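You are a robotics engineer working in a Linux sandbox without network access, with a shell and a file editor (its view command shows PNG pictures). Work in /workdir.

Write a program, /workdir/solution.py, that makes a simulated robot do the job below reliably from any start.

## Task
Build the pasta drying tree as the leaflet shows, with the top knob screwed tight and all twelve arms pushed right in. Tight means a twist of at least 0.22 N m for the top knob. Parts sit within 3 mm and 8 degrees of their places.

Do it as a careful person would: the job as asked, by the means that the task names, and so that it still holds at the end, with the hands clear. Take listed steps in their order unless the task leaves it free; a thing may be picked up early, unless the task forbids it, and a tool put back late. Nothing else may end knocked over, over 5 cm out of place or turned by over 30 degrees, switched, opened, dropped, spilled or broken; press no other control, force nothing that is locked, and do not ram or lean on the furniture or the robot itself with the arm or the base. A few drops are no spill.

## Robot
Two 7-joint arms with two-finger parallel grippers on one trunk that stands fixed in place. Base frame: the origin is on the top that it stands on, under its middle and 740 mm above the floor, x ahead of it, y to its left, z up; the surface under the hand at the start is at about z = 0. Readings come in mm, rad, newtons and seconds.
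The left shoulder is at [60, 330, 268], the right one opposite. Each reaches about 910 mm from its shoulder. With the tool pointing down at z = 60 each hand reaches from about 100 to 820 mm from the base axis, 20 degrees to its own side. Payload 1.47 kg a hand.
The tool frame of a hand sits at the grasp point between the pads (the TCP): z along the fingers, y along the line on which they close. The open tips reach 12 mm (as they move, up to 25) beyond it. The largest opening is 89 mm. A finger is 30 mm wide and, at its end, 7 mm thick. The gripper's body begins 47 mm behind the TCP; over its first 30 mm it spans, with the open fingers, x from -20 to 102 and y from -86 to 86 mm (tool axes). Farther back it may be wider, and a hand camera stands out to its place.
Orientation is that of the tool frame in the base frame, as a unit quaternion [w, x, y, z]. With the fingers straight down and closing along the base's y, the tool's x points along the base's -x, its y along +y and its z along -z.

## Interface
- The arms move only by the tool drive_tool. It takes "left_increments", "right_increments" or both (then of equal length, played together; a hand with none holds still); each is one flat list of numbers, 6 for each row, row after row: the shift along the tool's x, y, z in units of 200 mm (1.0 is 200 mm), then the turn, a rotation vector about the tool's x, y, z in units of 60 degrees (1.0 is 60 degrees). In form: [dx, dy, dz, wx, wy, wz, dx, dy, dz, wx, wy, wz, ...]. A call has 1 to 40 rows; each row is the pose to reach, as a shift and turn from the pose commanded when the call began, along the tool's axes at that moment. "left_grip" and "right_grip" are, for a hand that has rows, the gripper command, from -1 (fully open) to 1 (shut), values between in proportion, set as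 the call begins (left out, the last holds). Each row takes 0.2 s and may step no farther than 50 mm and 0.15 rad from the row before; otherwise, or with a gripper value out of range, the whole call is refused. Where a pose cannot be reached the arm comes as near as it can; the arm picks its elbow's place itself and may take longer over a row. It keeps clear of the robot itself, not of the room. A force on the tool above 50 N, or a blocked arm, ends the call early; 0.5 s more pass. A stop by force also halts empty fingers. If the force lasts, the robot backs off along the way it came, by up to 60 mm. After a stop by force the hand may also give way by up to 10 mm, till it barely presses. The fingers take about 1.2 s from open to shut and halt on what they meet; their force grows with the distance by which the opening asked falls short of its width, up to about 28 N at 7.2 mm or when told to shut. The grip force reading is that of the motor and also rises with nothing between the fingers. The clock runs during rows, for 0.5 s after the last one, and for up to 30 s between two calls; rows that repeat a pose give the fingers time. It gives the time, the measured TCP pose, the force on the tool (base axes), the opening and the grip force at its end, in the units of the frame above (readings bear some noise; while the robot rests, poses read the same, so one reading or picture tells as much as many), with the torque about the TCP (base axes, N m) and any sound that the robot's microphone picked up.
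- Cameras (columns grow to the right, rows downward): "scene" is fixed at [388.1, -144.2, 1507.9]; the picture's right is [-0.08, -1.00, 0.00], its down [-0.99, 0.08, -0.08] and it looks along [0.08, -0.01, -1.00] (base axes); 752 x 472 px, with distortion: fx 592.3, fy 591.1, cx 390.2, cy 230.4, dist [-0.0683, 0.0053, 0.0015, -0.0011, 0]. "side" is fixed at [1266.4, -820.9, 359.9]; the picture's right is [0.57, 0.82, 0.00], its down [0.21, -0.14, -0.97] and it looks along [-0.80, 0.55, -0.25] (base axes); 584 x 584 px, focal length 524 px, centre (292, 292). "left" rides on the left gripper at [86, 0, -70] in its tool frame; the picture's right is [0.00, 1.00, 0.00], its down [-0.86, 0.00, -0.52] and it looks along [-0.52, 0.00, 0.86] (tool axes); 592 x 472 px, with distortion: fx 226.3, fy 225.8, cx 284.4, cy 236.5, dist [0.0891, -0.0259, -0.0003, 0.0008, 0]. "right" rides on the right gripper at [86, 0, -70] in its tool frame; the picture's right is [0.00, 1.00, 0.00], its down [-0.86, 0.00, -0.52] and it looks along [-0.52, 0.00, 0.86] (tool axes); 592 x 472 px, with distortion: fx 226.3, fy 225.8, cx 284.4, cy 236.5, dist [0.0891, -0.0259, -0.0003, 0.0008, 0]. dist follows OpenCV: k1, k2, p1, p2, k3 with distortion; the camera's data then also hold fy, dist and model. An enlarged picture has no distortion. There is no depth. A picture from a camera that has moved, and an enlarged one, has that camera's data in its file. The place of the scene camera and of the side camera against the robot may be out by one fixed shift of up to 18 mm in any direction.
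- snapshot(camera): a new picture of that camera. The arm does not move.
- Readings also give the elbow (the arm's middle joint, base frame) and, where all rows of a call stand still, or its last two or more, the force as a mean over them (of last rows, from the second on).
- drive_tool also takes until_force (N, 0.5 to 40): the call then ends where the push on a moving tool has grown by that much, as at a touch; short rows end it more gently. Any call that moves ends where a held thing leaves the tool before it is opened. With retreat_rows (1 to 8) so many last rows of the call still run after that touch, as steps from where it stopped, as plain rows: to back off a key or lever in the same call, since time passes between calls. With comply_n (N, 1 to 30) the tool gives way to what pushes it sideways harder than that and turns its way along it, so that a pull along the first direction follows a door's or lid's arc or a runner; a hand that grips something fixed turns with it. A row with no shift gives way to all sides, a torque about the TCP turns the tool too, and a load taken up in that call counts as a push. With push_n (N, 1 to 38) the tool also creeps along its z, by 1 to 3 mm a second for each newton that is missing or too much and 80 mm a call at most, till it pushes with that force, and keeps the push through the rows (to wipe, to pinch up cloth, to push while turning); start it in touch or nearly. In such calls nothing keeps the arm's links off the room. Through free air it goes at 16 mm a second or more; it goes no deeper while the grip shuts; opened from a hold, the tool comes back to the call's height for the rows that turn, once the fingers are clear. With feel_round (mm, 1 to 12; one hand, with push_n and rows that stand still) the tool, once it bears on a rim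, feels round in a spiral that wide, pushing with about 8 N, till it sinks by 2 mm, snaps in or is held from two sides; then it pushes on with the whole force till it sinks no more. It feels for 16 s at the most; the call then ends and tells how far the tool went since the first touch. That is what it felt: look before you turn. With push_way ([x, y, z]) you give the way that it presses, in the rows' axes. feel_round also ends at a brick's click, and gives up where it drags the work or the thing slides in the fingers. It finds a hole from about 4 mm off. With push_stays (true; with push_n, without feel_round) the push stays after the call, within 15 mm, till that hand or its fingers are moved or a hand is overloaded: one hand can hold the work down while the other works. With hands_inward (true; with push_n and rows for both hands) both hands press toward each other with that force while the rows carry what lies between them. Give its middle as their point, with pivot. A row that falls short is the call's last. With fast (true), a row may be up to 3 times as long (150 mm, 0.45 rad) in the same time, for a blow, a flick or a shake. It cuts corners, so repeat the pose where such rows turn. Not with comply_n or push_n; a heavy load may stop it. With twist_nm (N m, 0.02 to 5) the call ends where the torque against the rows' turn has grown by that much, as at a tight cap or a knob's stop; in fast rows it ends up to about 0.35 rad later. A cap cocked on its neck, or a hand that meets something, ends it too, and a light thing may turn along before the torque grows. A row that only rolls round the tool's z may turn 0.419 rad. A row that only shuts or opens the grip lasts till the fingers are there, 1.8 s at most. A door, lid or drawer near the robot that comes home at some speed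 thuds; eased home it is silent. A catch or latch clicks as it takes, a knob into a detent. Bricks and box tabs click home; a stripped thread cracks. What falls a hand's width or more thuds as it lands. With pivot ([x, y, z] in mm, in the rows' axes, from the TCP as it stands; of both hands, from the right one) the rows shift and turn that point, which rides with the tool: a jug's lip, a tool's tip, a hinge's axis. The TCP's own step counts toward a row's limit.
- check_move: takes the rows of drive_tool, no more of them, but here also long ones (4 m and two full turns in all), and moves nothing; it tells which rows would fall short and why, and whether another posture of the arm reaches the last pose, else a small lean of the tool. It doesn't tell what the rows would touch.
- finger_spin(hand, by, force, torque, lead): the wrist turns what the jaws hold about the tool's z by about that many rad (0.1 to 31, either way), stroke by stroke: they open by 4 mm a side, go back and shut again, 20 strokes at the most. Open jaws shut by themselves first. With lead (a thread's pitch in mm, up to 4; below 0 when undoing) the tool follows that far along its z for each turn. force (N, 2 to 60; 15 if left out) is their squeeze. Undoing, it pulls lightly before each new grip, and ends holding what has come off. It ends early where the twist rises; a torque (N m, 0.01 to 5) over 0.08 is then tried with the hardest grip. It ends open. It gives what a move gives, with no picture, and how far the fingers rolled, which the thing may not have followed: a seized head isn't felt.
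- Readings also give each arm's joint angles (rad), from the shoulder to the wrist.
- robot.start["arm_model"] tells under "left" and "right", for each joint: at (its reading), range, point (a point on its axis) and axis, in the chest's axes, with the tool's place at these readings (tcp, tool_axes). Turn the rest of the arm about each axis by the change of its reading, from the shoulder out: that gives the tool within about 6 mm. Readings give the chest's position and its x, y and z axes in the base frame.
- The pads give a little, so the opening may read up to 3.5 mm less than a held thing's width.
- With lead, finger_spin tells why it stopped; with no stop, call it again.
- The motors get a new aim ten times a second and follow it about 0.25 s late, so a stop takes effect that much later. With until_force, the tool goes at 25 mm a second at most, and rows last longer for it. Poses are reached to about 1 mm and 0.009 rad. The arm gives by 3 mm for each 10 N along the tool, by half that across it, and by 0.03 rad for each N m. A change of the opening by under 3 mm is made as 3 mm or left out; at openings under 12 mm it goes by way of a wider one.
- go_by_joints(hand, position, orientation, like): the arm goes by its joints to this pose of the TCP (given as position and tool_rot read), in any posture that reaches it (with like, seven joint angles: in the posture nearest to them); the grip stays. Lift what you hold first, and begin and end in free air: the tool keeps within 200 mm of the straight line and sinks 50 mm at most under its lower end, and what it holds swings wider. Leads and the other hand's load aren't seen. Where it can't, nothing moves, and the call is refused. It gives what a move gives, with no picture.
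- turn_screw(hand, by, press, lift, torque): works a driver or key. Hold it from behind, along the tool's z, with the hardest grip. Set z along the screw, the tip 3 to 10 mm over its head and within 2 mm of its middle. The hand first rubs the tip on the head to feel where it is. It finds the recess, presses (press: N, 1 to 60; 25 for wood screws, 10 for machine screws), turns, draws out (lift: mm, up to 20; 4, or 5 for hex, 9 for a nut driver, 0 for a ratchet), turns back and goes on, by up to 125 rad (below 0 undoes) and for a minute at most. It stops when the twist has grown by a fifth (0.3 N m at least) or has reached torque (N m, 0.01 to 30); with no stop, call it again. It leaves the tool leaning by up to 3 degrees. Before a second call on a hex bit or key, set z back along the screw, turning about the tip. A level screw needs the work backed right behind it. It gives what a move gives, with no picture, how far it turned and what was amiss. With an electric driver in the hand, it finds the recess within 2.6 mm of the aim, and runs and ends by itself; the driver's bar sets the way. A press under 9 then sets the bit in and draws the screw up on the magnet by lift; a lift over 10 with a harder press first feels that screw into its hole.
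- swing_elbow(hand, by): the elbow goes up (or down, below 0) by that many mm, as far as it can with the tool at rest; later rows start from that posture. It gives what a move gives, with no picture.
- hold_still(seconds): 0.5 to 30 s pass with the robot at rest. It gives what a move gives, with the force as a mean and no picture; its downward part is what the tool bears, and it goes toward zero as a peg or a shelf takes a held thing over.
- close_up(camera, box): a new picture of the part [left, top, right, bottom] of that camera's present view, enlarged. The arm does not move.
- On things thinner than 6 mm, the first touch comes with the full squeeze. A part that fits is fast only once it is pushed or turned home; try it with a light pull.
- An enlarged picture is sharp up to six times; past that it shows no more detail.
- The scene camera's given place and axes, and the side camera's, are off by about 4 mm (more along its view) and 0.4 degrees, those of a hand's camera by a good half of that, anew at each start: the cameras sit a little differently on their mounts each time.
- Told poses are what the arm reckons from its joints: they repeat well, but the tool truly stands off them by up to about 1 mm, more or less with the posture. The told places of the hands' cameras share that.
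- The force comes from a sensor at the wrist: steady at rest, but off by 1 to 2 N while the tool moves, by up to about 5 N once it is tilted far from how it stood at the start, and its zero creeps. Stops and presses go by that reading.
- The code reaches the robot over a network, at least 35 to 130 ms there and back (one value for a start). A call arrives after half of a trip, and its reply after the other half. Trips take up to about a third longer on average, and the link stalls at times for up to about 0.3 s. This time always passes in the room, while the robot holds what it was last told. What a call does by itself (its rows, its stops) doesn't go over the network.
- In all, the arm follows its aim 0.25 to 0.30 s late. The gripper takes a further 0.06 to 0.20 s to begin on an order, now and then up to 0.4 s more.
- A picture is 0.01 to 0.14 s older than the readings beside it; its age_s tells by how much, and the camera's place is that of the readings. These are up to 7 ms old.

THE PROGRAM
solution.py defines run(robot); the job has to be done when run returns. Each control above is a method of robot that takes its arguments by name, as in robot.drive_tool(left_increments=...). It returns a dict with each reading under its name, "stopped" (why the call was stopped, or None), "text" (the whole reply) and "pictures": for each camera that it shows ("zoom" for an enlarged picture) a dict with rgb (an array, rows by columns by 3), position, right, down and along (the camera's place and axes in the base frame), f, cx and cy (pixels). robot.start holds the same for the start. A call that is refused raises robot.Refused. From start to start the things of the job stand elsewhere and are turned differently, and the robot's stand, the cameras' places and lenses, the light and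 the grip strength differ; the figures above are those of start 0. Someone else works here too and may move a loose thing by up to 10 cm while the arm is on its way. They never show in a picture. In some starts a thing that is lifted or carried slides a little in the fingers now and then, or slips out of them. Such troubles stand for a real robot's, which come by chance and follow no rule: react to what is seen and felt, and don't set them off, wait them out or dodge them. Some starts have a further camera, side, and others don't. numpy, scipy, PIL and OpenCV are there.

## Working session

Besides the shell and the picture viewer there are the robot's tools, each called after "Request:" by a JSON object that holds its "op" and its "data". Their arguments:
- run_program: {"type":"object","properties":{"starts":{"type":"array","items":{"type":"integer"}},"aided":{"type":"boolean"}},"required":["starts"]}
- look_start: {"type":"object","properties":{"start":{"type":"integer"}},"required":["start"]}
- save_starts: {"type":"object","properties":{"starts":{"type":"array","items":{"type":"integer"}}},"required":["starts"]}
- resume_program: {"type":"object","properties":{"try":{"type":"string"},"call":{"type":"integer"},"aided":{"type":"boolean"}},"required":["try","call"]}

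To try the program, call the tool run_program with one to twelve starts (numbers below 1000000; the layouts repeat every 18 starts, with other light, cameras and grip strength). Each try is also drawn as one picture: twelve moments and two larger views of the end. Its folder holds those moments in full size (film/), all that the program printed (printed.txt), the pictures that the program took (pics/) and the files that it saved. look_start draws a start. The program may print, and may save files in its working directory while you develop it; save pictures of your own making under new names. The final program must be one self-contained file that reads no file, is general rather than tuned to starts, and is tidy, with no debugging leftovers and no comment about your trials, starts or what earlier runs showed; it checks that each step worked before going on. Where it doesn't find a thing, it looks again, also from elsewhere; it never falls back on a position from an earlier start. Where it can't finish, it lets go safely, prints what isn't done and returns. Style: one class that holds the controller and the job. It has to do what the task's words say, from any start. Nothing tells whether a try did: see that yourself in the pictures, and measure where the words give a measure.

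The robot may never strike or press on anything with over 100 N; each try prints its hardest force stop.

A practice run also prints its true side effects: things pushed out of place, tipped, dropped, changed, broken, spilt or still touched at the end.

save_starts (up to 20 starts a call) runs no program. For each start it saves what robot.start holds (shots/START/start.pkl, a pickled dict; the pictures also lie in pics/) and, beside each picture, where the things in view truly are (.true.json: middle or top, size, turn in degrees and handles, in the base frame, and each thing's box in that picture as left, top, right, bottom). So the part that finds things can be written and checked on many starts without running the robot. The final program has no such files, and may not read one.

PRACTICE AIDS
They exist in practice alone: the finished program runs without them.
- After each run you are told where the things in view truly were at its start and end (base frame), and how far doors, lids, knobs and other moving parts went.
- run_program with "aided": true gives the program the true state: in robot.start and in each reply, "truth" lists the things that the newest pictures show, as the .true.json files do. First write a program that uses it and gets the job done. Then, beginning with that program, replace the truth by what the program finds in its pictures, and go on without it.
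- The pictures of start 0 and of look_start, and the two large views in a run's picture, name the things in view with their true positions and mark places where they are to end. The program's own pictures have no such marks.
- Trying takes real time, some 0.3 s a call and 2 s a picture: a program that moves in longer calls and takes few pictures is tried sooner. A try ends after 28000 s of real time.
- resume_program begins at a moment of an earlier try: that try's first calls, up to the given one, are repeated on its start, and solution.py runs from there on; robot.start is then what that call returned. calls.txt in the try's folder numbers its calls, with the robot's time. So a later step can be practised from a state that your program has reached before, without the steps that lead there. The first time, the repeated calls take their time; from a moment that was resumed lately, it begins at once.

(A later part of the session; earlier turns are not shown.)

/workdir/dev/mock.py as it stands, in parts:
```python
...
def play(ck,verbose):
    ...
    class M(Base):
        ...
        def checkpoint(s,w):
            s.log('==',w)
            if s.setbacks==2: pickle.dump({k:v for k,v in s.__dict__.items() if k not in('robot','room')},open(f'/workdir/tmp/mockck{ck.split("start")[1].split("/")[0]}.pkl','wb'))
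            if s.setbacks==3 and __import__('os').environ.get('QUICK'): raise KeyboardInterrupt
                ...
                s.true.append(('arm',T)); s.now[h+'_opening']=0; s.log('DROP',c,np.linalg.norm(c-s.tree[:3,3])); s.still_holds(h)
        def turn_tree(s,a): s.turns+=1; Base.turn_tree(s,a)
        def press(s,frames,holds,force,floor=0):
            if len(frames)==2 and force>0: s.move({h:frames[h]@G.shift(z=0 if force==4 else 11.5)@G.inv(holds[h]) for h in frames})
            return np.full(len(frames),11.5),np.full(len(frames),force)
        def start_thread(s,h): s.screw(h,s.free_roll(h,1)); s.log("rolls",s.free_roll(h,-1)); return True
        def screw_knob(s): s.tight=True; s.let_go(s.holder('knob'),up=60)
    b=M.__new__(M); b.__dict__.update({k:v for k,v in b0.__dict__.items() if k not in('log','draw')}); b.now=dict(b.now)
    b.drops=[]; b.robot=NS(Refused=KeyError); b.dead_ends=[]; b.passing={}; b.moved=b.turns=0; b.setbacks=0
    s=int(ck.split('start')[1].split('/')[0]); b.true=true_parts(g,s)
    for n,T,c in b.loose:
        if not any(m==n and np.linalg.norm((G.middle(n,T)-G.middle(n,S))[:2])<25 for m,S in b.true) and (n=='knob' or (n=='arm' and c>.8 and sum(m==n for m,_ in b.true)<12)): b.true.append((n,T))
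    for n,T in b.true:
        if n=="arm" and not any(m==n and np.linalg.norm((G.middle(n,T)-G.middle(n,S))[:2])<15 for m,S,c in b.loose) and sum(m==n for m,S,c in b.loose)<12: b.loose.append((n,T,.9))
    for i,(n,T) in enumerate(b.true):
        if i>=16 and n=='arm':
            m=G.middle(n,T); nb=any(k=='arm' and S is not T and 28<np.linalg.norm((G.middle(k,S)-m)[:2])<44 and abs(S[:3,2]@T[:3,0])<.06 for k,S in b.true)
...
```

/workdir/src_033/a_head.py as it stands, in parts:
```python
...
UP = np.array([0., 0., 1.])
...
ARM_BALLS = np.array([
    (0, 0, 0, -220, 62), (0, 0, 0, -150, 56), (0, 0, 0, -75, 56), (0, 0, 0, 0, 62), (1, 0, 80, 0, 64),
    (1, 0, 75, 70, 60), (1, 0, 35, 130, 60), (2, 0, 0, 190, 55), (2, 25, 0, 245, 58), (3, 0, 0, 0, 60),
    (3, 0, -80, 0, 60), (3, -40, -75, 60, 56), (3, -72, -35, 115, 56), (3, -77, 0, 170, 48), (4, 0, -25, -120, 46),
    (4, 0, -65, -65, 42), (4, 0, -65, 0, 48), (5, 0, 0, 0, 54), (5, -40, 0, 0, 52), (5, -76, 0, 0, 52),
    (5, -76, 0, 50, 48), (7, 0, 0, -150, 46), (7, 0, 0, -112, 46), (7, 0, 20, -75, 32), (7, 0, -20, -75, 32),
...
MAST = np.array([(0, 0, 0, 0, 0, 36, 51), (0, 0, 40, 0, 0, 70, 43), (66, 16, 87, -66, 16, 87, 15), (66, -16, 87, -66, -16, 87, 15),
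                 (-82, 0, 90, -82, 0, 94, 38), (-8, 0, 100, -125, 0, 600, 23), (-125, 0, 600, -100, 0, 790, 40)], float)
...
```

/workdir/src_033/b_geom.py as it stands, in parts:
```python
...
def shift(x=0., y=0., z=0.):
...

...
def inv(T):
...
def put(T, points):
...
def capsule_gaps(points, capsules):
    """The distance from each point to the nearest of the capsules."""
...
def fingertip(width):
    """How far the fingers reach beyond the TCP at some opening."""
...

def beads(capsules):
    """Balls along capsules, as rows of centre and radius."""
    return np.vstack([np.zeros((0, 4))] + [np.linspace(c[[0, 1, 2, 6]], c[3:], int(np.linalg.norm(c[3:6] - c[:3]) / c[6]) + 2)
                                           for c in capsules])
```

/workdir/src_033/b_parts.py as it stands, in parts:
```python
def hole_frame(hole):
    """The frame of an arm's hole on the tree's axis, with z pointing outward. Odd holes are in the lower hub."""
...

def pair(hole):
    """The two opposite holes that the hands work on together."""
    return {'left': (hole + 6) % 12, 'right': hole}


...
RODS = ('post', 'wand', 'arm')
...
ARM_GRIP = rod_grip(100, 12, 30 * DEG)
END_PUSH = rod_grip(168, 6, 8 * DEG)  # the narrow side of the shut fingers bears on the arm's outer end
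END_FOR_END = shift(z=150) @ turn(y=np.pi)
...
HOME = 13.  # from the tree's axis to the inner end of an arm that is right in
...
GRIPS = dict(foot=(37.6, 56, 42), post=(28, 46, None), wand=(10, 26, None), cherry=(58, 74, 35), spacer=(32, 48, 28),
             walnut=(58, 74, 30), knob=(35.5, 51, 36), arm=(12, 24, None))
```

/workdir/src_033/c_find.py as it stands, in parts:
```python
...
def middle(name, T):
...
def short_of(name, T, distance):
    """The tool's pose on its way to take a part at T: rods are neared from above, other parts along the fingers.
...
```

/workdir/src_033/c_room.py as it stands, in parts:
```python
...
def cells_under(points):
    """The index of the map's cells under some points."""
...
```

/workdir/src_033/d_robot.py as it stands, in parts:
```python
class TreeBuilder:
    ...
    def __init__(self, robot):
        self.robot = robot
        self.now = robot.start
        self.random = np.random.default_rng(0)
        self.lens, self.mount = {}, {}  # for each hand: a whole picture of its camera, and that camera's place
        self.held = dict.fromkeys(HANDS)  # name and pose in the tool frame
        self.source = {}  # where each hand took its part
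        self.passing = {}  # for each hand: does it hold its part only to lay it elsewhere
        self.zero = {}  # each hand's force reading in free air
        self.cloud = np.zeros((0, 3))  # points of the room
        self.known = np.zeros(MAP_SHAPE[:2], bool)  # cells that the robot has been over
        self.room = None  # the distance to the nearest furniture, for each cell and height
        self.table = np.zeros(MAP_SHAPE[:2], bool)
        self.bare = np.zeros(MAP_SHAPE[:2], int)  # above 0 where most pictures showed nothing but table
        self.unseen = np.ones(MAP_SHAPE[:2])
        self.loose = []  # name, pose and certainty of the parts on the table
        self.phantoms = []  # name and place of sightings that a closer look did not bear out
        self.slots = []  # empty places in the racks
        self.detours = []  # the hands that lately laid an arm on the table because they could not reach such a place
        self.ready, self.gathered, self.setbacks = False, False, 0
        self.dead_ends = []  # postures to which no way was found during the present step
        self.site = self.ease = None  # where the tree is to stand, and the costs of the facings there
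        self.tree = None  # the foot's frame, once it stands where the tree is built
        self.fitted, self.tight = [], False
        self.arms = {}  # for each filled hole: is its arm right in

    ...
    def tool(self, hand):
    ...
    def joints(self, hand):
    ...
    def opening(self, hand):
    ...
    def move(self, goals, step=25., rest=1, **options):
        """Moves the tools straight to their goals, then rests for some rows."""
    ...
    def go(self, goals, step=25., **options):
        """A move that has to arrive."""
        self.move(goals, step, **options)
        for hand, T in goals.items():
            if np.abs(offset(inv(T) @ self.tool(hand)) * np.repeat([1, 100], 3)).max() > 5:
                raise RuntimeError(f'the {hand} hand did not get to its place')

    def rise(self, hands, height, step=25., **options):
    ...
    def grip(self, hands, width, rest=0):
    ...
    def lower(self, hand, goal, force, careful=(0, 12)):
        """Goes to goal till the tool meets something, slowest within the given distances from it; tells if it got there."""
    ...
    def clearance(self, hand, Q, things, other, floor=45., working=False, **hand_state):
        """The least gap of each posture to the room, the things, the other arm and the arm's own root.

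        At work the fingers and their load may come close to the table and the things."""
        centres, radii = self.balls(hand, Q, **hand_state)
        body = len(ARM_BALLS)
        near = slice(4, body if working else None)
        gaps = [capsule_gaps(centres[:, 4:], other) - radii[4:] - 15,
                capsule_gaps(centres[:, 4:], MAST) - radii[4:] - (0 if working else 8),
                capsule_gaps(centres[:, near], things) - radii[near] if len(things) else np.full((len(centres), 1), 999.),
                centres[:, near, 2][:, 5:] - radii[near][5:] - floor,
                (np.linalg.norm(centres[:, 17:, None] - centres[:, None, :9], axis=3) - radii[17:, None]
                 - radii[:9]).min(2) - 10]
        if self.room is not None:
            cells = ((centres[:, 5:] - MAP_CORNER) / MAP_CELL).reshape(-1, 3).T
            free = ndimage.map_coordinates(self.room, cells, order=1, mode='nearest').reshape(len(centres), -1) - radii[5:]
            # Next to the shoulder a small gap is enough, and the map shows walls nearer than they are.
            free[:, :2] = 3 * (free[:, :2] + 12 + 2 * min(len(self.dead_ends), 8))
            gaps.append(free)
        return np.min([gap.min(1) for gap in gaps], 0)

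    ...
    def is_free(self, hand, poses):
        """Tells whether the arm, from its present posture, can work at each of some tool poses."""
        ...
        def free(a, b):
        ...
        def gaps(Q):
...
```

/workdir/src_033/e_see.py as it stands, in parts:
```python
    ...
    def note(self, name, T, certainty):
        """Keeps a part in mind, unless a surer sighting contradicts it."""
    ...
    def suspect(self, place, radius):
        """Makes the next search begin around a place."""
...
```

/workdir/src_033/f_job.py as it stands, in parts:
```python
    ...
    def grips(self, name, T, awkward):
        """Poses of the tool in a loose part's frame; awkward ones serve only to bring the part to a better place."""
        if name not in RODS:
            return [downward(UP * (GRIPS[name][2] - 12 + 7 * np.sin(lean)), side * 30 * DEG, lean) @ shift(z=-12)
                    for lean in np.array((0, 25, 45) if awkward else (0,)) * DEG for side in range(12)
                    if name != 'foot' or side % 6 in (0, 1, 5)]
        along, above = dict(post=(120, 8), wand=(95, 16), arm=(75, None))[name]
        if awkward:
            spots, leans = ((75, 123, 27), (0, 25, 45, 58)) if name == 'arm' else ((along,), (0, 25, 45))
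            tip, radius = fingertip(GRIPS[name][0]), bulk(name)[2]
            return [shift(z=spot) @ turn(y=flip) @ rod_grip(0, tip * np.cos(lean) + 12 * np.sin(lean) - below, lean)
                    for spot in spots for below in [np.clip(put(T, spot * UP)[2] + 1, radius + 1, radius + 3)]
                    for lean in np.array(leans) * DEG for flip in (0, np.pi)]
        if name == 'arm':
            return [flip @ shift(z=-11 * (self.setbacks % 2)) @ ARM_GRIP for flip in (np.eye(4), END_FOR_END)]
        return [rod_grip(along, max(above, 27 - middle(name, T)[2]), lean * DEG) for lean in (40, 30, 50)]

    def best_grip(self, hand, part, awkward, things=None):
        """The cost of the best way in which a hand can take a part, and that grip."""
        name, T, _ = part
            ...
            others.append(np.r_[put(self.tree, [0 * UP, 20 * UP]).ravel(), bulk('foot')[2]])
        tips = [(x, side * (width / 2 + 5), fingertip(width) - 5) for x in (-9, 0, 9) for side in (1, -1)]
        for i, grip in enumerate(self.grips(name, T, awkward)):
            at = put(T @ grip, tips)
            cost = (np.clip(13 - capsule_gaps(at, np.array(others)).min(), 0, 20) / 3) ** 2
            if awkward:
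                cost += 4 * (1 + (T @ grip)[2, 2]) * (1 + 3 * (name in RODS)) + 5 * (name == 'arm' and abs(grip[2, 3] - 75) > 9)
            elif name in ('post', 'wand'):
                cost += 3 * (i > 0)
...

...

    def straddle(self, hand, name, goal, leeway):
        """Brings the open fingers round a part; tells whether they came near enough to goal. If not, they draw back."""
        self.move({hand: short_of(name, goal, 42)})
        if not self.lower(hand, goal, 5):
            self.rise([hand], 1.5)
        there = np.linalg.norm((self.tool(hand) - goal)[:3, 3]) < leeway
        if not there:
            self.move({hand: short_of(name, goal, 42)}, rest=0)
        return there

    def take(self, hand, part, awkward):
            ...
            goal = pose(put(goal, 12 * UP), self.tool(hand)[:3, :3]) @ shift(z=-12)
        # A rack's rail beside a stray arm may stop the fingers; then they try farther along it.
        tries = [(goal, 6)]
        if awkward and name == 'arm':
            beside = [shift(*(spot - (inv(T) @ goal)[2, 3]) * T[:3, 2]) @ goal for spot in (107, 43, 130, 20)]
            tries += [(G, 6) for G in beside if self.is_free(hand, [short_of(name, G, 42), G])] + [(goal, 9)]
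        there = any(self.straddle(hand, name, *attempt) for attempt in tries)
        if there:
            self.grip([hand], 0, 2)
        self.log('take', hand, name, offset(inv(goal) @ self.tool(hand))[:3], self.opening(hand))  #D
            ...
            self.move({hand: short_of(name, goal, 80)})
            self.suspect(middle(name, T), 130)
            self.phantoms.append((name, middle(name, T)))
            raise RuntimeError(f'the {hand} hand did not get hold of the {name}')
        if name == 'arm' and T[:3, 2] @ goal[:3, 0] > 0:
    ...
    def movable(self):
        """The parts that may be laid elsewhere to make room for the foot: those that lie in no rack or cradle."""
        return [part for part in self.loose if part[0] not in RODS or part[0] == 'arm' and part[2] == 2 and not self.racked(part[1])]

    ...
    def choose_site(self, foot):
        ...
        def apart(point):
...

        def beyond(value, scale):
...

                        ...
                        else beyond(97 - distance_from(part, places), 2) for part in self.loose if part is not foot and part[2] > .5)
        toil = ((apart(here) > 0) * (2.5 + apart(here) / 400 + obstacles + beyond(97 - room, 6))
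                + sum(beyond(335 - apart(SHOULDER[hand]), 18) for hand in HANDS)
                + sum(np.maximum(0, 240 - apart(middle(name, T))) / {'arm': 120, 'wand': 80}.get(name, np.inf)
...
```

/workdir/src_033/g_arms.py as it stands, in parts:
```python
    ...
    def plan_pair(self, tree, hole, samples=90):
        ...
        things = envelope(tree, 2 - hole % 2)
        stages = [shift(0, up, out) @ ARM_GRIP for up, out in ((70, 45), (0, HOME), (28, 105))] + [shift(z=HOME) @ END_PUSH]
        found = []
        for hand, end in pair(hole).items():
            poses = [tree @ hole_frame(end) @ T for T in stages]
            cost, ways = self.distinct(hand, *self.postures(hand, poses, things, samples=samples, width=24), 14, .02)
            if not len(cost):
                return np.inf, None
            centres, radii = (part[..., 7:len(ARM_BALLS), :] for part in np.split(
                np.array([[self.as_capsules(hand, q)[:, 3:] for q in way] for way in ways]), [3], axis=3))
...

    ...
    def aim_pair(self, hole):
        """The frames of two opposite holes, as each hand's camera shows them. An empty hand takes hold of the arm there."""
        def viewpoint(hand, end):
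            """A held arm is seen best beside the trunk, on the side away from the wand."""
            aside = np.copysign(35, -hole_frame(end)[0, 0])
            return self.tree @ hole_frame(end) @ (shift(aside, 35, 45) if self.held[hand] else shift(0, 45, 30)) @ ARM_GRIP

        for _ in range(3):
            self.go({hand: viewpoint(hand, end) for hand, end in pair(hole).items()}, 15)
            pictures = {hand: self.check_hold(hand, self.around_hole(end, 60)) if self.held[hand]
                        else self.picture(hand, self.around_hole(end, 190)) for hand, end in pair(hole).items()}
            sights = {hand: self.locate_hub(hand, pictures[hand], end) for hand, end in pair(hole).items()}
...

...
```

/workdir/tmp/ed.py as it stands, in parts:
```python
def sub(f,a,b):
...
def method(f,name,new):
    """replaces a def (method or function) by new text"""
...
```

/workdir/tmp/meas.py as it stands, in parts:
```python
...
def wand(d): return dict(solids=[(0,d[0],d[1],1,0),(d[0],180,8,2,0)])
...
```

View /workdir/runs/033_start110/fit0050_4.jpg

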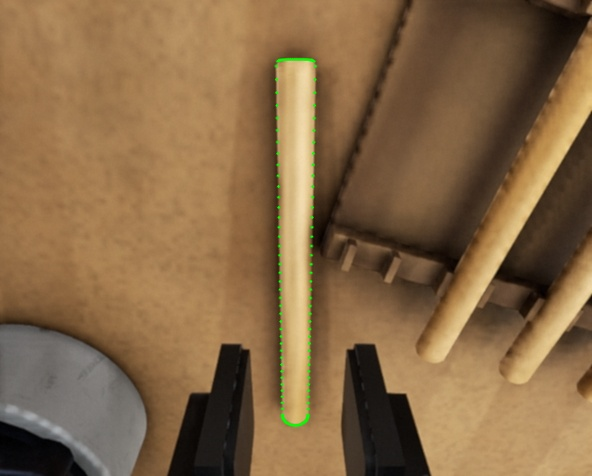

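```bash
cd /workdir; cat > tmp/e70.py <<'E'
import sys; sys.path.insert(0,'/workdir/tmp')
from ed import *
# blocked memory
sub('d_robot',"        self.slots = []  # empty","        self.blocked = []  # the middle of a part and the fingertips' places, for each grip that failed\n        self.slots = []  # empty")
sub('d_robot',"""                raise RuntimeError(f'the {hand} hand did not get to its place')""",
"""                self.dead_ends.append((hand, self.joints(hand)))
                raise RuntimeError(f'the {hand} hand did not get to its place')""")
sub('d_robot',"postures to which no way was found during","postures that led nowhere during")
sub('d_robot',"""            gaps.append(free)""","""            free[:, 2:12] -= 12  # the elbow swings close to walls, which are mapped only roughly
            gaps.append(free)""")
method('d_robot','is_free','')
sub('f_job',"((75, 123, 27), (0, 25, 45, 58))","((75, 123, 27, 138, 12), (0, 25, 45, 58))")
sub('f_job',"[flip @ shift(z=-11 * (self.setbacks % 2)) @ ARM_GRIP for flip in (np.eye(4), END_FOR_END)]","[ARM_GRIP, END_FOR_END @ ARM_GRIP]")
sub('f_job',"""        tips = [(x, side * (width / 2 + 5), fingertip(width) - 5) for x in (-9, 0, 9) for side in (1, -1)]
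""","""        failed = [tips for place, tips in self.blocked if np.linalg.norm((place - middle(name, T))[:2]) < 15]
""")
sub('f_job',"""            at = put(T @ grip, tips)
            cost = (np.clip(13 - capsule_gaps(at, np.array(others)).min(), 0, 20) / 3) ** 2
            if awkward:
                cost += 4 * (1 + (T @ grip)[2, 2]) * (1 + 3 * (name in RODS)) + 5 * (name == 'arm' and abs(grip[2, 3] - 75) > 9)
""","""            at = finger_ends(T @ grip, width)
            cost = (np.clip(13 - capsule_gaps(at, np.array(others)).min(), 0, 20) / 3) ** 2
            cost += 20 * sum(np.linalg.norm(at - tips[:, None], axis=2).min() < 14 for tips in failed)
            if awkward:
                off_middle = max(0, abs((inv(T) @ np.r_[at.mean(0), 1])[2] - 75) - 12) * (name == 'arm')
                cost += 4 * (1 + (T @ grip)[2, 2]) * (1 + 3 * (name in RODS)) + off_middle / 7
""")
method('f_job','straddle','')
sub('f_job',"""        # A rack's rail beside a stray arm may stop the fingers; then they try farther along it.
        tries = [(goal, 6)]
        if awkward and name == 'arm':
            beside = [shift(*(spot - (inv(T) @ goal)[2, 3]) * T[:3, 2]) @ goal for spot in (107, 43, 130, 20)]
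            tries += [(G, 6) for G in beside if self.is_free(hand, [short_of(name, G, 42), G])] + [(goal, 9)]
        there = any(self.straddle(hand, name, *attempt) for attempt in tries)
        if there:
""","""        self.move({hand: short_of(name, goal, 42)})
        if not self.lower(hand, goal, 5):
            self.rise([hand], 1.5)
        there = np.linalg.norm((self.tool(hand) - goal)[:3, 3]) < 6 + 3 * (self.setbacks > 3)
        if there:
""")
sub('f_job',"""            self.suspect(middle(name, T), 130)
            self.phantoms.append((name, middle(name, T)))
""","""            self.blocked.append((middle(name, T), finger_ends(goal, GRIPS[name][1])))
            self.phantoms.append((name, middle(name, T)))
            self.note(name, T, 2.)
""")
sub('b_geom',"""def beads(capsules):""",'''def finger_ends(T, width):
    """Points in the ends of the fingers, for a tool pose and an opening."""
    return put(T, [(x, side * (width / 2 + 5), fingertip(width) - 5) for x in (-9, 0, 9) for side in (1, -1)])


def beads(capsules):''')
sub('f_job',"part[0] == 'arm' and part[2] == 2 and not","part[0] == 'arm' and part[2] > 1 and not")
# site
sub('f_job',"""        toil = ((apart(here) > 0) * (2.5 + apart(here) / 400 + obstacles + beyond(97 - room, 6))
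""","""        sweep = np.minimum(capsule_gaps(places + 223 * UP, MAST), self.room[..., 22][cells_under(places)] + 10)
        toil = ((apart(here) > 0) * (2.5 + apart(here) / 400 + obstacles + beyond(97 - room, 6)) + beyond(172 - sweep, 2)
""")
# pair
sub('g_arms',"""            poses = [tree @ hole_frame(end) @ T for T in stages]
""","""            poses = [tree @ hole_frame(end) @ T for T in stages] + [tree @ hole_view(end)]
""")
sub('g_arms',"part[..., 7:len(ARM_BALLS), :]","part[..., 4:len(ARM_BALLS) + 6, :]")
sub('g_arms',"""        def viewpoint(hand, end):
            \"\"\"A held arm is seen best beside the trunk, on the side away from the wand.\"\"\"
            aside = np.copysign(35, -hole_frame(end)[0, 0])
            return self.tree @ hole_frame(end) @ (shift(aside, 35, 45) if self.held[hand] else shift(0, 45, 30)) @ ARM_GRIP

        for _ in range(3):
            self.go({hand: viewpoint(hand, end) for hand, end in pair(hole).items()}, 15)
""","""        for _ in range(3):
            self.go({hand: self.tree @ (hole_view(end) if self.held[hand] else hole_frame(end) @ shift(0, 45, 30) @ ARM_GRIP)
                     for hand, end in pair(hole).items()}, 15)
""")
sub('b_parts',"""def pair(hole):""",'''def hole_view(hole):
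    """The tool's pose from which a hole and a held arm are seen best: beside the trunk, on the side away from the wand."""
    return hole_frame(hole) @ shift(np.copysign(35, -hole_frame(hole)[0, 0]), 35, 45) @ ARM_GRIP


def pair(hole):''')
E
python3 tmp/e70.py; grep -n "straddle\|is_free" src/*.py; cat tmp/cks.sh; cat build.py
```

```text
#!/bin/bash
# first checkpoint after the search in each run given
for r in "$@"; do n=$(grep -m1 "== stand the foot" $r/log.txt | cut -d' ' -f1); [ -n "$n" ] && printf "%s/ck%04d.pkl\n" $r $n; done
"""python3 build.py [final] [stop=words] [resume=ckfile]"""
import sys,re
a=dict((s.split('=',1)+[''])[:2] for s in sys.argv[1:])
src=''.join(open(f'/workdir/src/{n}.py').read() for n in 'a_head b_geom b_parts c_vision c_find c_room d_robot e_see f_job g_arms h_main'.split())
if 'final' in a: src=''.join(l for l in src.splitlines(True) if not l.rstrip().endswith('#D'))
else: src+=f"\nSTOP={a.get('stop')!r}\nRESUME={a.get('resume')!r}\n"+open('/workdir/src/z_dev.py').read()
if 'script' in a: src+='\n'+open(a['script']).read()
compile(src,'solution.py','exec'); open('/workdir/solution.py','w').write(src); print(len(src.splitlines()),'lines')
```

```bash
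cd /workdir; cat > tmp/e71.py <<'E'
import sys; sys.path.insert(0,'/workdir/tmp')
from ed import *
sub('f_job',"""                off_middle = max(0, abs((inv(T) @ np.r_[at.mean(0), 1])[2] - 75) - 12) * (name == 'arm')
                cost += 4 * (1 + (T @ grip)[2, 2]) * (1 + 3 * (name in RODS)) + off_middle / 7
""","""                cost += 4 * (1 + (T @ grip)[2, 2]) * (1 + 3 * (name in RODS)) + abs(grip[2, 3] - 75) / 9 * (name == 'arm')
""")
sub('g_arms',"""        stages = [shift(0, up, out) @ ARM_GRIP for up, out in ((70, 45), (0, HOME), (28, 105))] + [shift(z=HOME) @ END_PUSH]
""","""        stages = [shift(*place) @ ARM_GRIP for place in ((0, 70, 45), (35, 35, 45), (-35, 35, 45), (0, 0, HOME), (0, 28, 105))]
        stages.append(shift(z=HOME) @ END_PUSH)
""")
sub('g_arms'," + [tree @ hole_view(end)]\n","\n")
sub('g_arms',"""        for _ in range(3):
            self.go({hand: self.tree @ (hole_view(end) if self.held[hand] else hole_frame(end) @ shift(0, 45, 30) @ ARM_GRIP)
                     for hand, end in pair(hole).items()}, 15)
""","""        def viewpoint(hand, end):
            \"\"\"A held arm is seen best beside the trunk, on the side away from the wand.\"\"\"
            aside = np.copysign(35, -hole_frame(end)[0, 0])
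            return self.tree @ hole_frame(end) @ (shift(aside, 35, 45) if self.held[hand] else shift(0, 45, 30)) @ ARM_GRIP

        for _ in range(3):
            self.go({hand: viewpoint(hand, end) for hand, end in pair(hole).items()}, 15)
""")
method('b_parts','hole_view','')
E
python3 tmp/e71.py; diff src/b_parts.py src_033/b_parts.py; 
sed -i "s/b.drops=\[\];/b.drops=[]; b.blocked=[];/" dev/mock.py
export OMP_NUM_THREADS=1 OPENBLAS_NUM_THREADS=1; (tmp/cks.sh runs/033_start{109,110,111,113} runs/028_start{72,76,78,80,82,83,85,87} runs/032_start{91,92,93,95,97,99,102,104,106,107} | QUICK=1 xargs -P2 -n1 timeout 270 python3 dev/mock.py > tmp/mockall.txt 2>&1 &) ; sleep 420; cat tmp/mockall.txt
```

```text
8d7
< 
109 layout 1 site [410. 280.] calls 663 moved 6 turns 5 noroute 0 cpu 15 | The tree is built.
111 layout 3 site [ 380. -230.] calls 577 moved 4 turns 4 noroute 0 cpu 19 | 242 inspect_pair right gap -42 room ball 10; The tree is built.
110 layout 2 site [190. -20.] calls 971 moved 29 turns 6 noroute 0 cpu 50 | Could not stand the foot: no good place for the tree is known; Could not stand the foot: no good place for the tree is known; Could not stand the foot: no good place for the tree is known; Could not stand the foot: no good place for the tree is known; Could not push in 2 arms: the left hand did not get an arm; Could not push in 2 arms: the left hand did not get an arm; Could not push in 2 arms: the left hand did not get an arm; Traceback (most recent call last):
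  File "/workdir/dev/mock.py", line 91, in play
    try: b.build()
         ~~~~~~~^^
  File "all", line 2143, in build
  File "/workdir/dev/mock.py", line 18, in checkpoint
    if s.setbacks==3 and __import__('os').environ.get('QUICK'): raise KeyboardInterrupt
                                                                ^^^^^^^^^^^^^^^^^^^^^^^
KeyboardInterrupt

113 layout 5 site [ 390. -280.] calls 617 moved 6 turns 5 noroute 0 cpu 22 | The tree is built.
72 layout 0 site [ 404. -213.] calls 567 moved 3 turns 4 noroute 0 cpu 11 | The tree is built.
76 layout 4 site [ 390. -260.] calls 576 moved 3 turns 5 noroute 0 cpu 15 | The tree is built.
78 layout 6 site [ 380. -280.] calls 631 moved 6 turns 4 noroute 0 cpu 16 | Could not fit the post: not where it was; The tree is built.
80 layout 8 site [ 393. -227.] calls 660 moved 8 turns 4 noroute 0 cpu 21 | The tree is built.
82 layout 10 site [ 390. -260.] calls 529 moved 3 turns 4 noroute 0 cpu 15 | The tree is built.
83 layout 11 site [ 385. -347.] calls 599 moved 3 turns 4 noroute 0 cpu 12 | The tree is built.
85 layout 13 site [ 393. -214.] calls 603 moved 3 turns 5 noroute 0 cpu 14 | The tree is built.
87 layout 15 site [ 390. -280.] calls 556 moved 4 turns 4 noroute 0 cpu 13 | The tree is built.
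91 layout 1 site [410. 280.] calls 679 moved 6 turns 5 noroute 0 cpu 17 | The tree is built.
93 layout 3 site [ 380. -230.] calls 653 moved 4 turns 6 noroute 0 cpu 20 | The tree is built.
92 layout 2 site [190. -20.] calls 973 moved 28 turns 6 noroute 0 cpu 36 | Could not stand the foot: no good place for the tree is known; Could not stand the foot: no good place for the tree is known; Could not stand the foot: no good place for the tree is known; Could not stand the foot: no good place for the tree is known; Could not push in 2 arms: the left hand did not get an arm; Could not push in 2 arms: the left hand did not get an arm; Could not push in 2 arms: the left hand did not get an arm; Traceback (most recent call last):
  File "/workdir/dev/mock.py", line 91, in play
    try: b.build()
         ~~~~~~~^^
  File "all", line 2143, in build
  File "/workdir/dev/mock.py", line 18, in checkpoint
    if s.setbacks==3 and __import__('os').environ.get('QUICK'): raise KeyboardInterrupt
                                                                ^^^^^^^^^^^^^^^^^^^^^^^
KeyboardInterrupt

97 layout 7 site [ 390. -320.] calls 570 moved 1 turns 4 noroute 0 cpu 14 | The tree is built.
95 layout 5 site [ 420. -240.] calls 662 moved 7 turns 4 noroute 0 cpu 41 | 270 inspect_pair right gap -45 room ball 10; 580 push_pair right gap -46 room ball 10; 661 push_pair right gap -46 room ball 10; The tree is built.
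99 layout 9 site [ 370. -260.] calls 603 moved 4 turns 4 noroute 3 cpu 26 | The tree is built.
102 layout 12 site [ 460. -260.] calls 644 moved 5 turns 6 noroute 0 cpu 23 | The tree is built.
104 layout 14 site [ 420. -300.] calls 689 moved 10 turns 5 noroute 0 cpu 17 | The tree is built.
106 layout 16 site [ 390. -270.] calls 585 moved 4 turns 4 noroute 0 cpu 15 | 437 push_pair right gap -22 room ball 10; The tree is built.
107 layout 17 site [ 380. -240.] calls 637 moved 6 turns 4 noroute 2 cpu 40 | The tree is built.
```

```bash
cd /workdir; grep -n "site\|Could\|== stand\|ease\|put_away" tmp/mock110.txt | cut -c1-170 | head -90; tail -30 tmp/mock110.txt | cut -c1-250
```

```text
3:43 == stand the foot
4:43 site [190. -20.   0.] 32.1 21.4 85.4
5:43 site [  50. -650.    0.] 53.1 8.1 92.2
8:Could not stand the foot: no good place for the tree is known
9:46 == stand the foot
10:46 site [190. -20.   0.] 32.4 21.4 85.4
11:46 site [280. 320.   0.] 80.1 54.8 80.0
14:Could not stand the foot: no good place for the tree is known
15:48 == stand the foot
16:48 site [190. -20.   0.] 32.3 21.4 85.4
17:48 site [280. 320.   0.] 80.1 54.8 80.0
20:60 put_away right right arm [ 170. -730.    6.]
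24:70 == stand the foot
25:70 site [190. -20.   0.] 30.2 19.6 85.4
26:70 site [280. 320.   0.] 80.0 54.8 80.0
29:Could not stand the foot: no good place for the tree is known
30:75 == stand the foot
31:75 site [190. -20.   0.] 30.1 19.6 85.4
32:75 site [280. 320.   0.] 80.5 54.8 80.0
35:Could not stand the foot: no good place for the tree is known
36:77 == stand the foot
37:77 site [190. -20.   0.] 30.1 19.6 85.4
38:77 site [280. 320.   0.] 80.5 54.8 80.0
45:105 put_away right right arm [ 250. -760.    6.]
78:189 put_away left right spacer [240. 290.  10.]
104:269 ease [30.   7.3  3.7  5.9  6.6  7.   4.5  3.2  2.6  7.5 30. ]
190:492 put_away right right arm [ 235. -555.   22.]
217:561 put_away left left arm [240. 290.   6.]
221:577 put_away left left arm [250. 310.   6.]
225:592 put_away right left arm [280. 139.  22.]
231:626 put_away right right arm [ 270. -566.   22.]
258:693 put_away left left arm [250. 300.   6.]
262:705 put_away left left arm [240. 330.   6.]
266:723 put_away right left arm [ 240. -370.    6.]
270:739 put_away right left arm [ 240. -370.    6.]
274:751 put_away right left arm [ 250. -370.    6.]
278:763 put_away right left arm [ 240. -360.    6.]
282:775 put_away right left arm [ 230. -400.    6.]
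284:Could not push in 2 arms: the left hand did not get an arm
289:787 put_away right left arm [ 240. -400.    6.]
293:799 put_away right left arm [ 240. -350.    6.]
297:819 put_away left left arm [250. 330.   6.]
301:836 put_away left left arm [250. 330.   6.]
305:856 put_away right left arm [ 240. -390.    6.]
309:870 put_away right left arm [ 240. -380.    6.]
313:882 put_away right left arm [ 240. -370.    6.]
315:Could not push in 2 arms: the left hand did not get an arm
317:887 ease [30.   7.7  4.   5.2  6.   7.3  4.6  3.4  2.5  7.3 30. ]
321:894 put_away right left arm [ 240. -400.    6.]
325:906 put_away right left arm [ 250. -360.    6.]
329:918 put_away right left arm [ 250. -360.    6.]
333:930 put_away right left arm [ 230. -390.    6.]
337:942 put_away right left arm [ 240. -360.    6.]
341:954 put_away right left arm [ 240. -400.    6.]
345:966 put_away right left arm [ 240. -350.    6.]
347:Could not push in 2 arms: the left hand did not get an arm
887 choose_arm left 141.6 ('right', array([ 240., -370.,    6.]), True)
892 take right arm [-0.    0.03 -0.54] 12
894 put_away right left arm [ 240. -400.    6.]
895   hold right arm 1.0 1.0 [ 0. -0.  0.  0.  0.  0.] tip [0. 0. 0.] 
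899 choose_arm left 141.0 ('right', array([ 240., -400.,    6.]), True)
904 take right arm [-0.01  0.03 -0.66] 12
906 put_away right left arm [ 250. -360.    6.]
907   hold right arm 1.0 1.0 [ 0. -0.  0.  0.  0.  0.] tip [0. 0. 0.] 
911 choose_arm left 141.0 ('right', array([ 250., -360.,    6.]), True)
916 take right arm [-0.01  0.02 -0.61] 12
918 put_away right left arm [ 250. -360.    6.]
919   hold right arm 1.0 1.0 [ 0. -0.  0.  0.  0.  0.] tip [0. 0. 0.] 
923 choose_arm left 141.0 ('right', array([ 250., -360.,    6.]), True)
928 take right arm [-0.01  0.03 -0.64] 12
930 put_away right left arm [ 230. -390.    6.]
931   hold right arm 1.0 1.0 [0. 0. 0. 0. 0. 0.] tip [0. 0. 0.] 
935 choose_arm left 141.3 ('right', array([ 230., -390.,    6.]), True)
940 take right arm [ 0.01  0.03 -0.55] 12
942 put_away right left arm [ 240. -360.    6.]
943   hold right arm 1.0 1.0 [ 0. -0.  0.  0.  0.  0.] tip [0. 0. 0.] 
947 choose_arm left 141.2 ('right', array([ 240., -360.,    6.]), True)
952 take right arm [-0.    0.04 -0.58] 12
954 put_away right left arm [ 240. -400.    6.]
955   hold right arm 1.0 1.0 [ 0. -0.  0.  0.  0.  0.] tip [0. 0. 0.] 
959 choose_arm left 141.0 ('right', array([ 240., -400.,    6.]), True)
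964 take right arm [-0.    0.03 -0.63] 12
966 put_away right left arm [ 240. -350.    6.]
967   hold right arm 1.0 1.0 [0. 0. 0. 0. 0. 0.] tip [0. 0. 0.] 
Could not push in 2 arms: the left hand did not get an arm
971 == push in 2 arms
```

```bash
cd /workdir; export OMP_NUM_THREADS=1; GAPS=1 python3 dev/mock.py $(tmp/cks.sh runs/033_start111); awk '$1>=222 && $1<=252' tmp/mock111.txt | grep -v "gap .* left" | cut -c1-170
```

```text
111 layout 3 site [ 380. -230.] calls 577 moved 4 turns 4 noroute 0 cpu 19 | 242 inspect_pair right gap -42 room ball 10; The tree is built.
232    gap aim_pair right 76.8 [-1.76 -0.32  1.26  1.99  0.54  1.74 -2.71]
232   hold left arm 1.0 1.0 [ 0.  0.  0.  0. -0. -0.] tip [0. 0. 0.] 
232   hold right arm 1.0 1.0 [ 0. -0.  0. -0.  0.  0.] tip [0. 0. 0.] 
232   locate left [0. 0. 0.] [0. 0. 0.] [1. 1.]
232   locate right [0. 0. 0.] [0. 0. 0.] [1. 1.]
232   locate left [0. 0. 0.] [0. 0. 0.] [1. 1.]
232   locate right [0. 0. 0.] [0. 0. 0.] [1. 1.]
233    gap aim_pair right 76.5 [-2.   -0.22  1.62  1.99  0.52  1.6  -2.62]
234    gap start_pair right 52.7 [-1.86 -0.21  1.51  2.02  0.52  1.58 -2.59]
235    gap start_pair right 52.7 [-1.86 -0.21  1.51  2.02  0.52  1.58 -2.59]
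236    gap start_pair right 9.6 [-1.63 -0.24  1.3   2.08  0.55  1.58 -2.59]
236 tap 0 0 ['left', 'right'] 58.0 23.0
237    gap start_pair right 9.6 [-1.63 -0.24  1.3   2.08  0.55  1.58 -2.59]
238    gap start_pair right 9.6 [-1.63 -0.24  1.3   2.08  0.55  1.58 -2.59]
238 entered [] 23.0 23.0 [-3 -3]
239    gap start_pair right 41.6 [-1.63 -0.24  1.3   2.08  0.55  1.58 -2.59]
240    gap start_pair right 41.6 [-1.63 -0.24  1.3   2.08  0.55  1.58 -2.59]
241    gap inspect_pair right 63.8 [-1.68 -0.19  1.33  1.98  0.5   1.64 -2.55]
242    gap inspect_pair right -54.5 [-1.47  0.4   1.29  1.78  0.03  1.58 -2.22]
242 BAD inspect_pair right gap -42 room ball 10
242   locate left [0. 0. 0.] [0. 0. 0.] [1.]
242 inspect left [15.    1.15  0.  ] [1. 1. 1. 1.]
242   locate right [0. 0. 0.] [0. 0. 0.] [1.]
242 inspect right [15.    1.15  0.  ] [1. 1. 1. 1.]
243    gap push_pair right 58.6 [-1.61 -0.17  1.29  2.06  0.28  1.26 -2.51]
244    gap push_pair right 49.7 [-1.52 -0.29  1.2   2.12  0.39  1.27 -2.56]
245    gap push_pair right 49.7 [-1.52 -0.29  1.2   2.12  0.39  1.27 -2.56]
246    gap push_pair right 48.1 [-1.5  -0.3   1.19  2.13  0.4   1.28 -2.57]
247    gap push_pair right 50.5 [-1.48 -0.33  1.17  2.13  0.41  1.28 -2.58]
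248    gap push_pair right 49.4 [-1.47 -0.34  1.16  2.14  0.42  1.28 -2.58]
248 pressed [11.5 11.5] 23.0 [37 37]
249    gap push_pair right 66.6 [-1.58 -0.23  1.25  2.07  0.32  1.27 -2.54]
250    gap push_pair right -45.5 [-1.51  0.35  1.32  1.78  0.07  1.6  -2.24]
250 BAD push_pair right gap -34 room ball 10
251    gap fit_pair right -40.9 [-1.51  0.33  1.34  1.67  0.09  1.72 -2.21]
251 BAD fit_pair right gap -29 room ball 10
251 == push in 10 arms
251 turn 30.0 right 2.4
```

```bash
cd /workdir; cat tmp/room.py; python3 tmp/room.py tmp/room3.png runs/033_start111/ck0343.pkl $(tmp/cks.sh runs/032_start95 runs/032_start106 runs/033_start110)
```

```text
"""room.py out ck... : top views of cloud heights, height map, table and arms"""
import sys; sys.path.insert(0,'/workdir/dev')
from dv import *
ims=[]
for ck in sys.argv[2:]:
    b,G=builder(ck); H=G.height_map(b.cloud,b.known); S=3
    im=np.zeros(H.shape+(3,),np.uint8)+40; im[b.table]=(60,90,110); im[(b.bare>0)&b.table]=(70,130,160)
    col=cv2.applyColorMap(np.uint8(np.clip(H/700,0,1)*255),cv2.COLORMAP_JET); im[H>0]=col[H>0]; im[H>1000]=(90,0,90)
    im=cv2.resize(im,None,fx=S,fy=S,interpolation=cv2.INTER_NEAREST)
    def px(p): return (int((p[1]-G.MAP_CORNER[1]+5)/10*S),int((p[0]-G.MAP_CORNER[0]+5)/10*S))
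    for p in b.cloud[(b.cloud[:,2]>65)&(b.cloud[:,2]<700)][::8]:
        u=px(p)
        if 0<=u[1]<im.shape[0] and 0<=u[0]<im.shape[1]: im[u[1],u[0]]=255
    for h in G.HANDS:
        for c in b.as_capsules(h,b.joints(h)): cv2.circle(im,px(c[3:]),int(c[6]/10*S),(0,255,0),1)
    for n,T,c in b.loose: cv2.line(im,px(T[:3,3]),px(G.put(T,G.UP*G.length(n))),(0,0,255),4)
    ims.append(im[::-1,::-1])
k=min(len(ims),3); ims+=[ims[0]*0]*(-len(ims)%k); cv2.imwrite(sys.argv[1],np.vstack([np.hstack(ims[i:i+k]) for i in range(0,len(ims),k)]))
```

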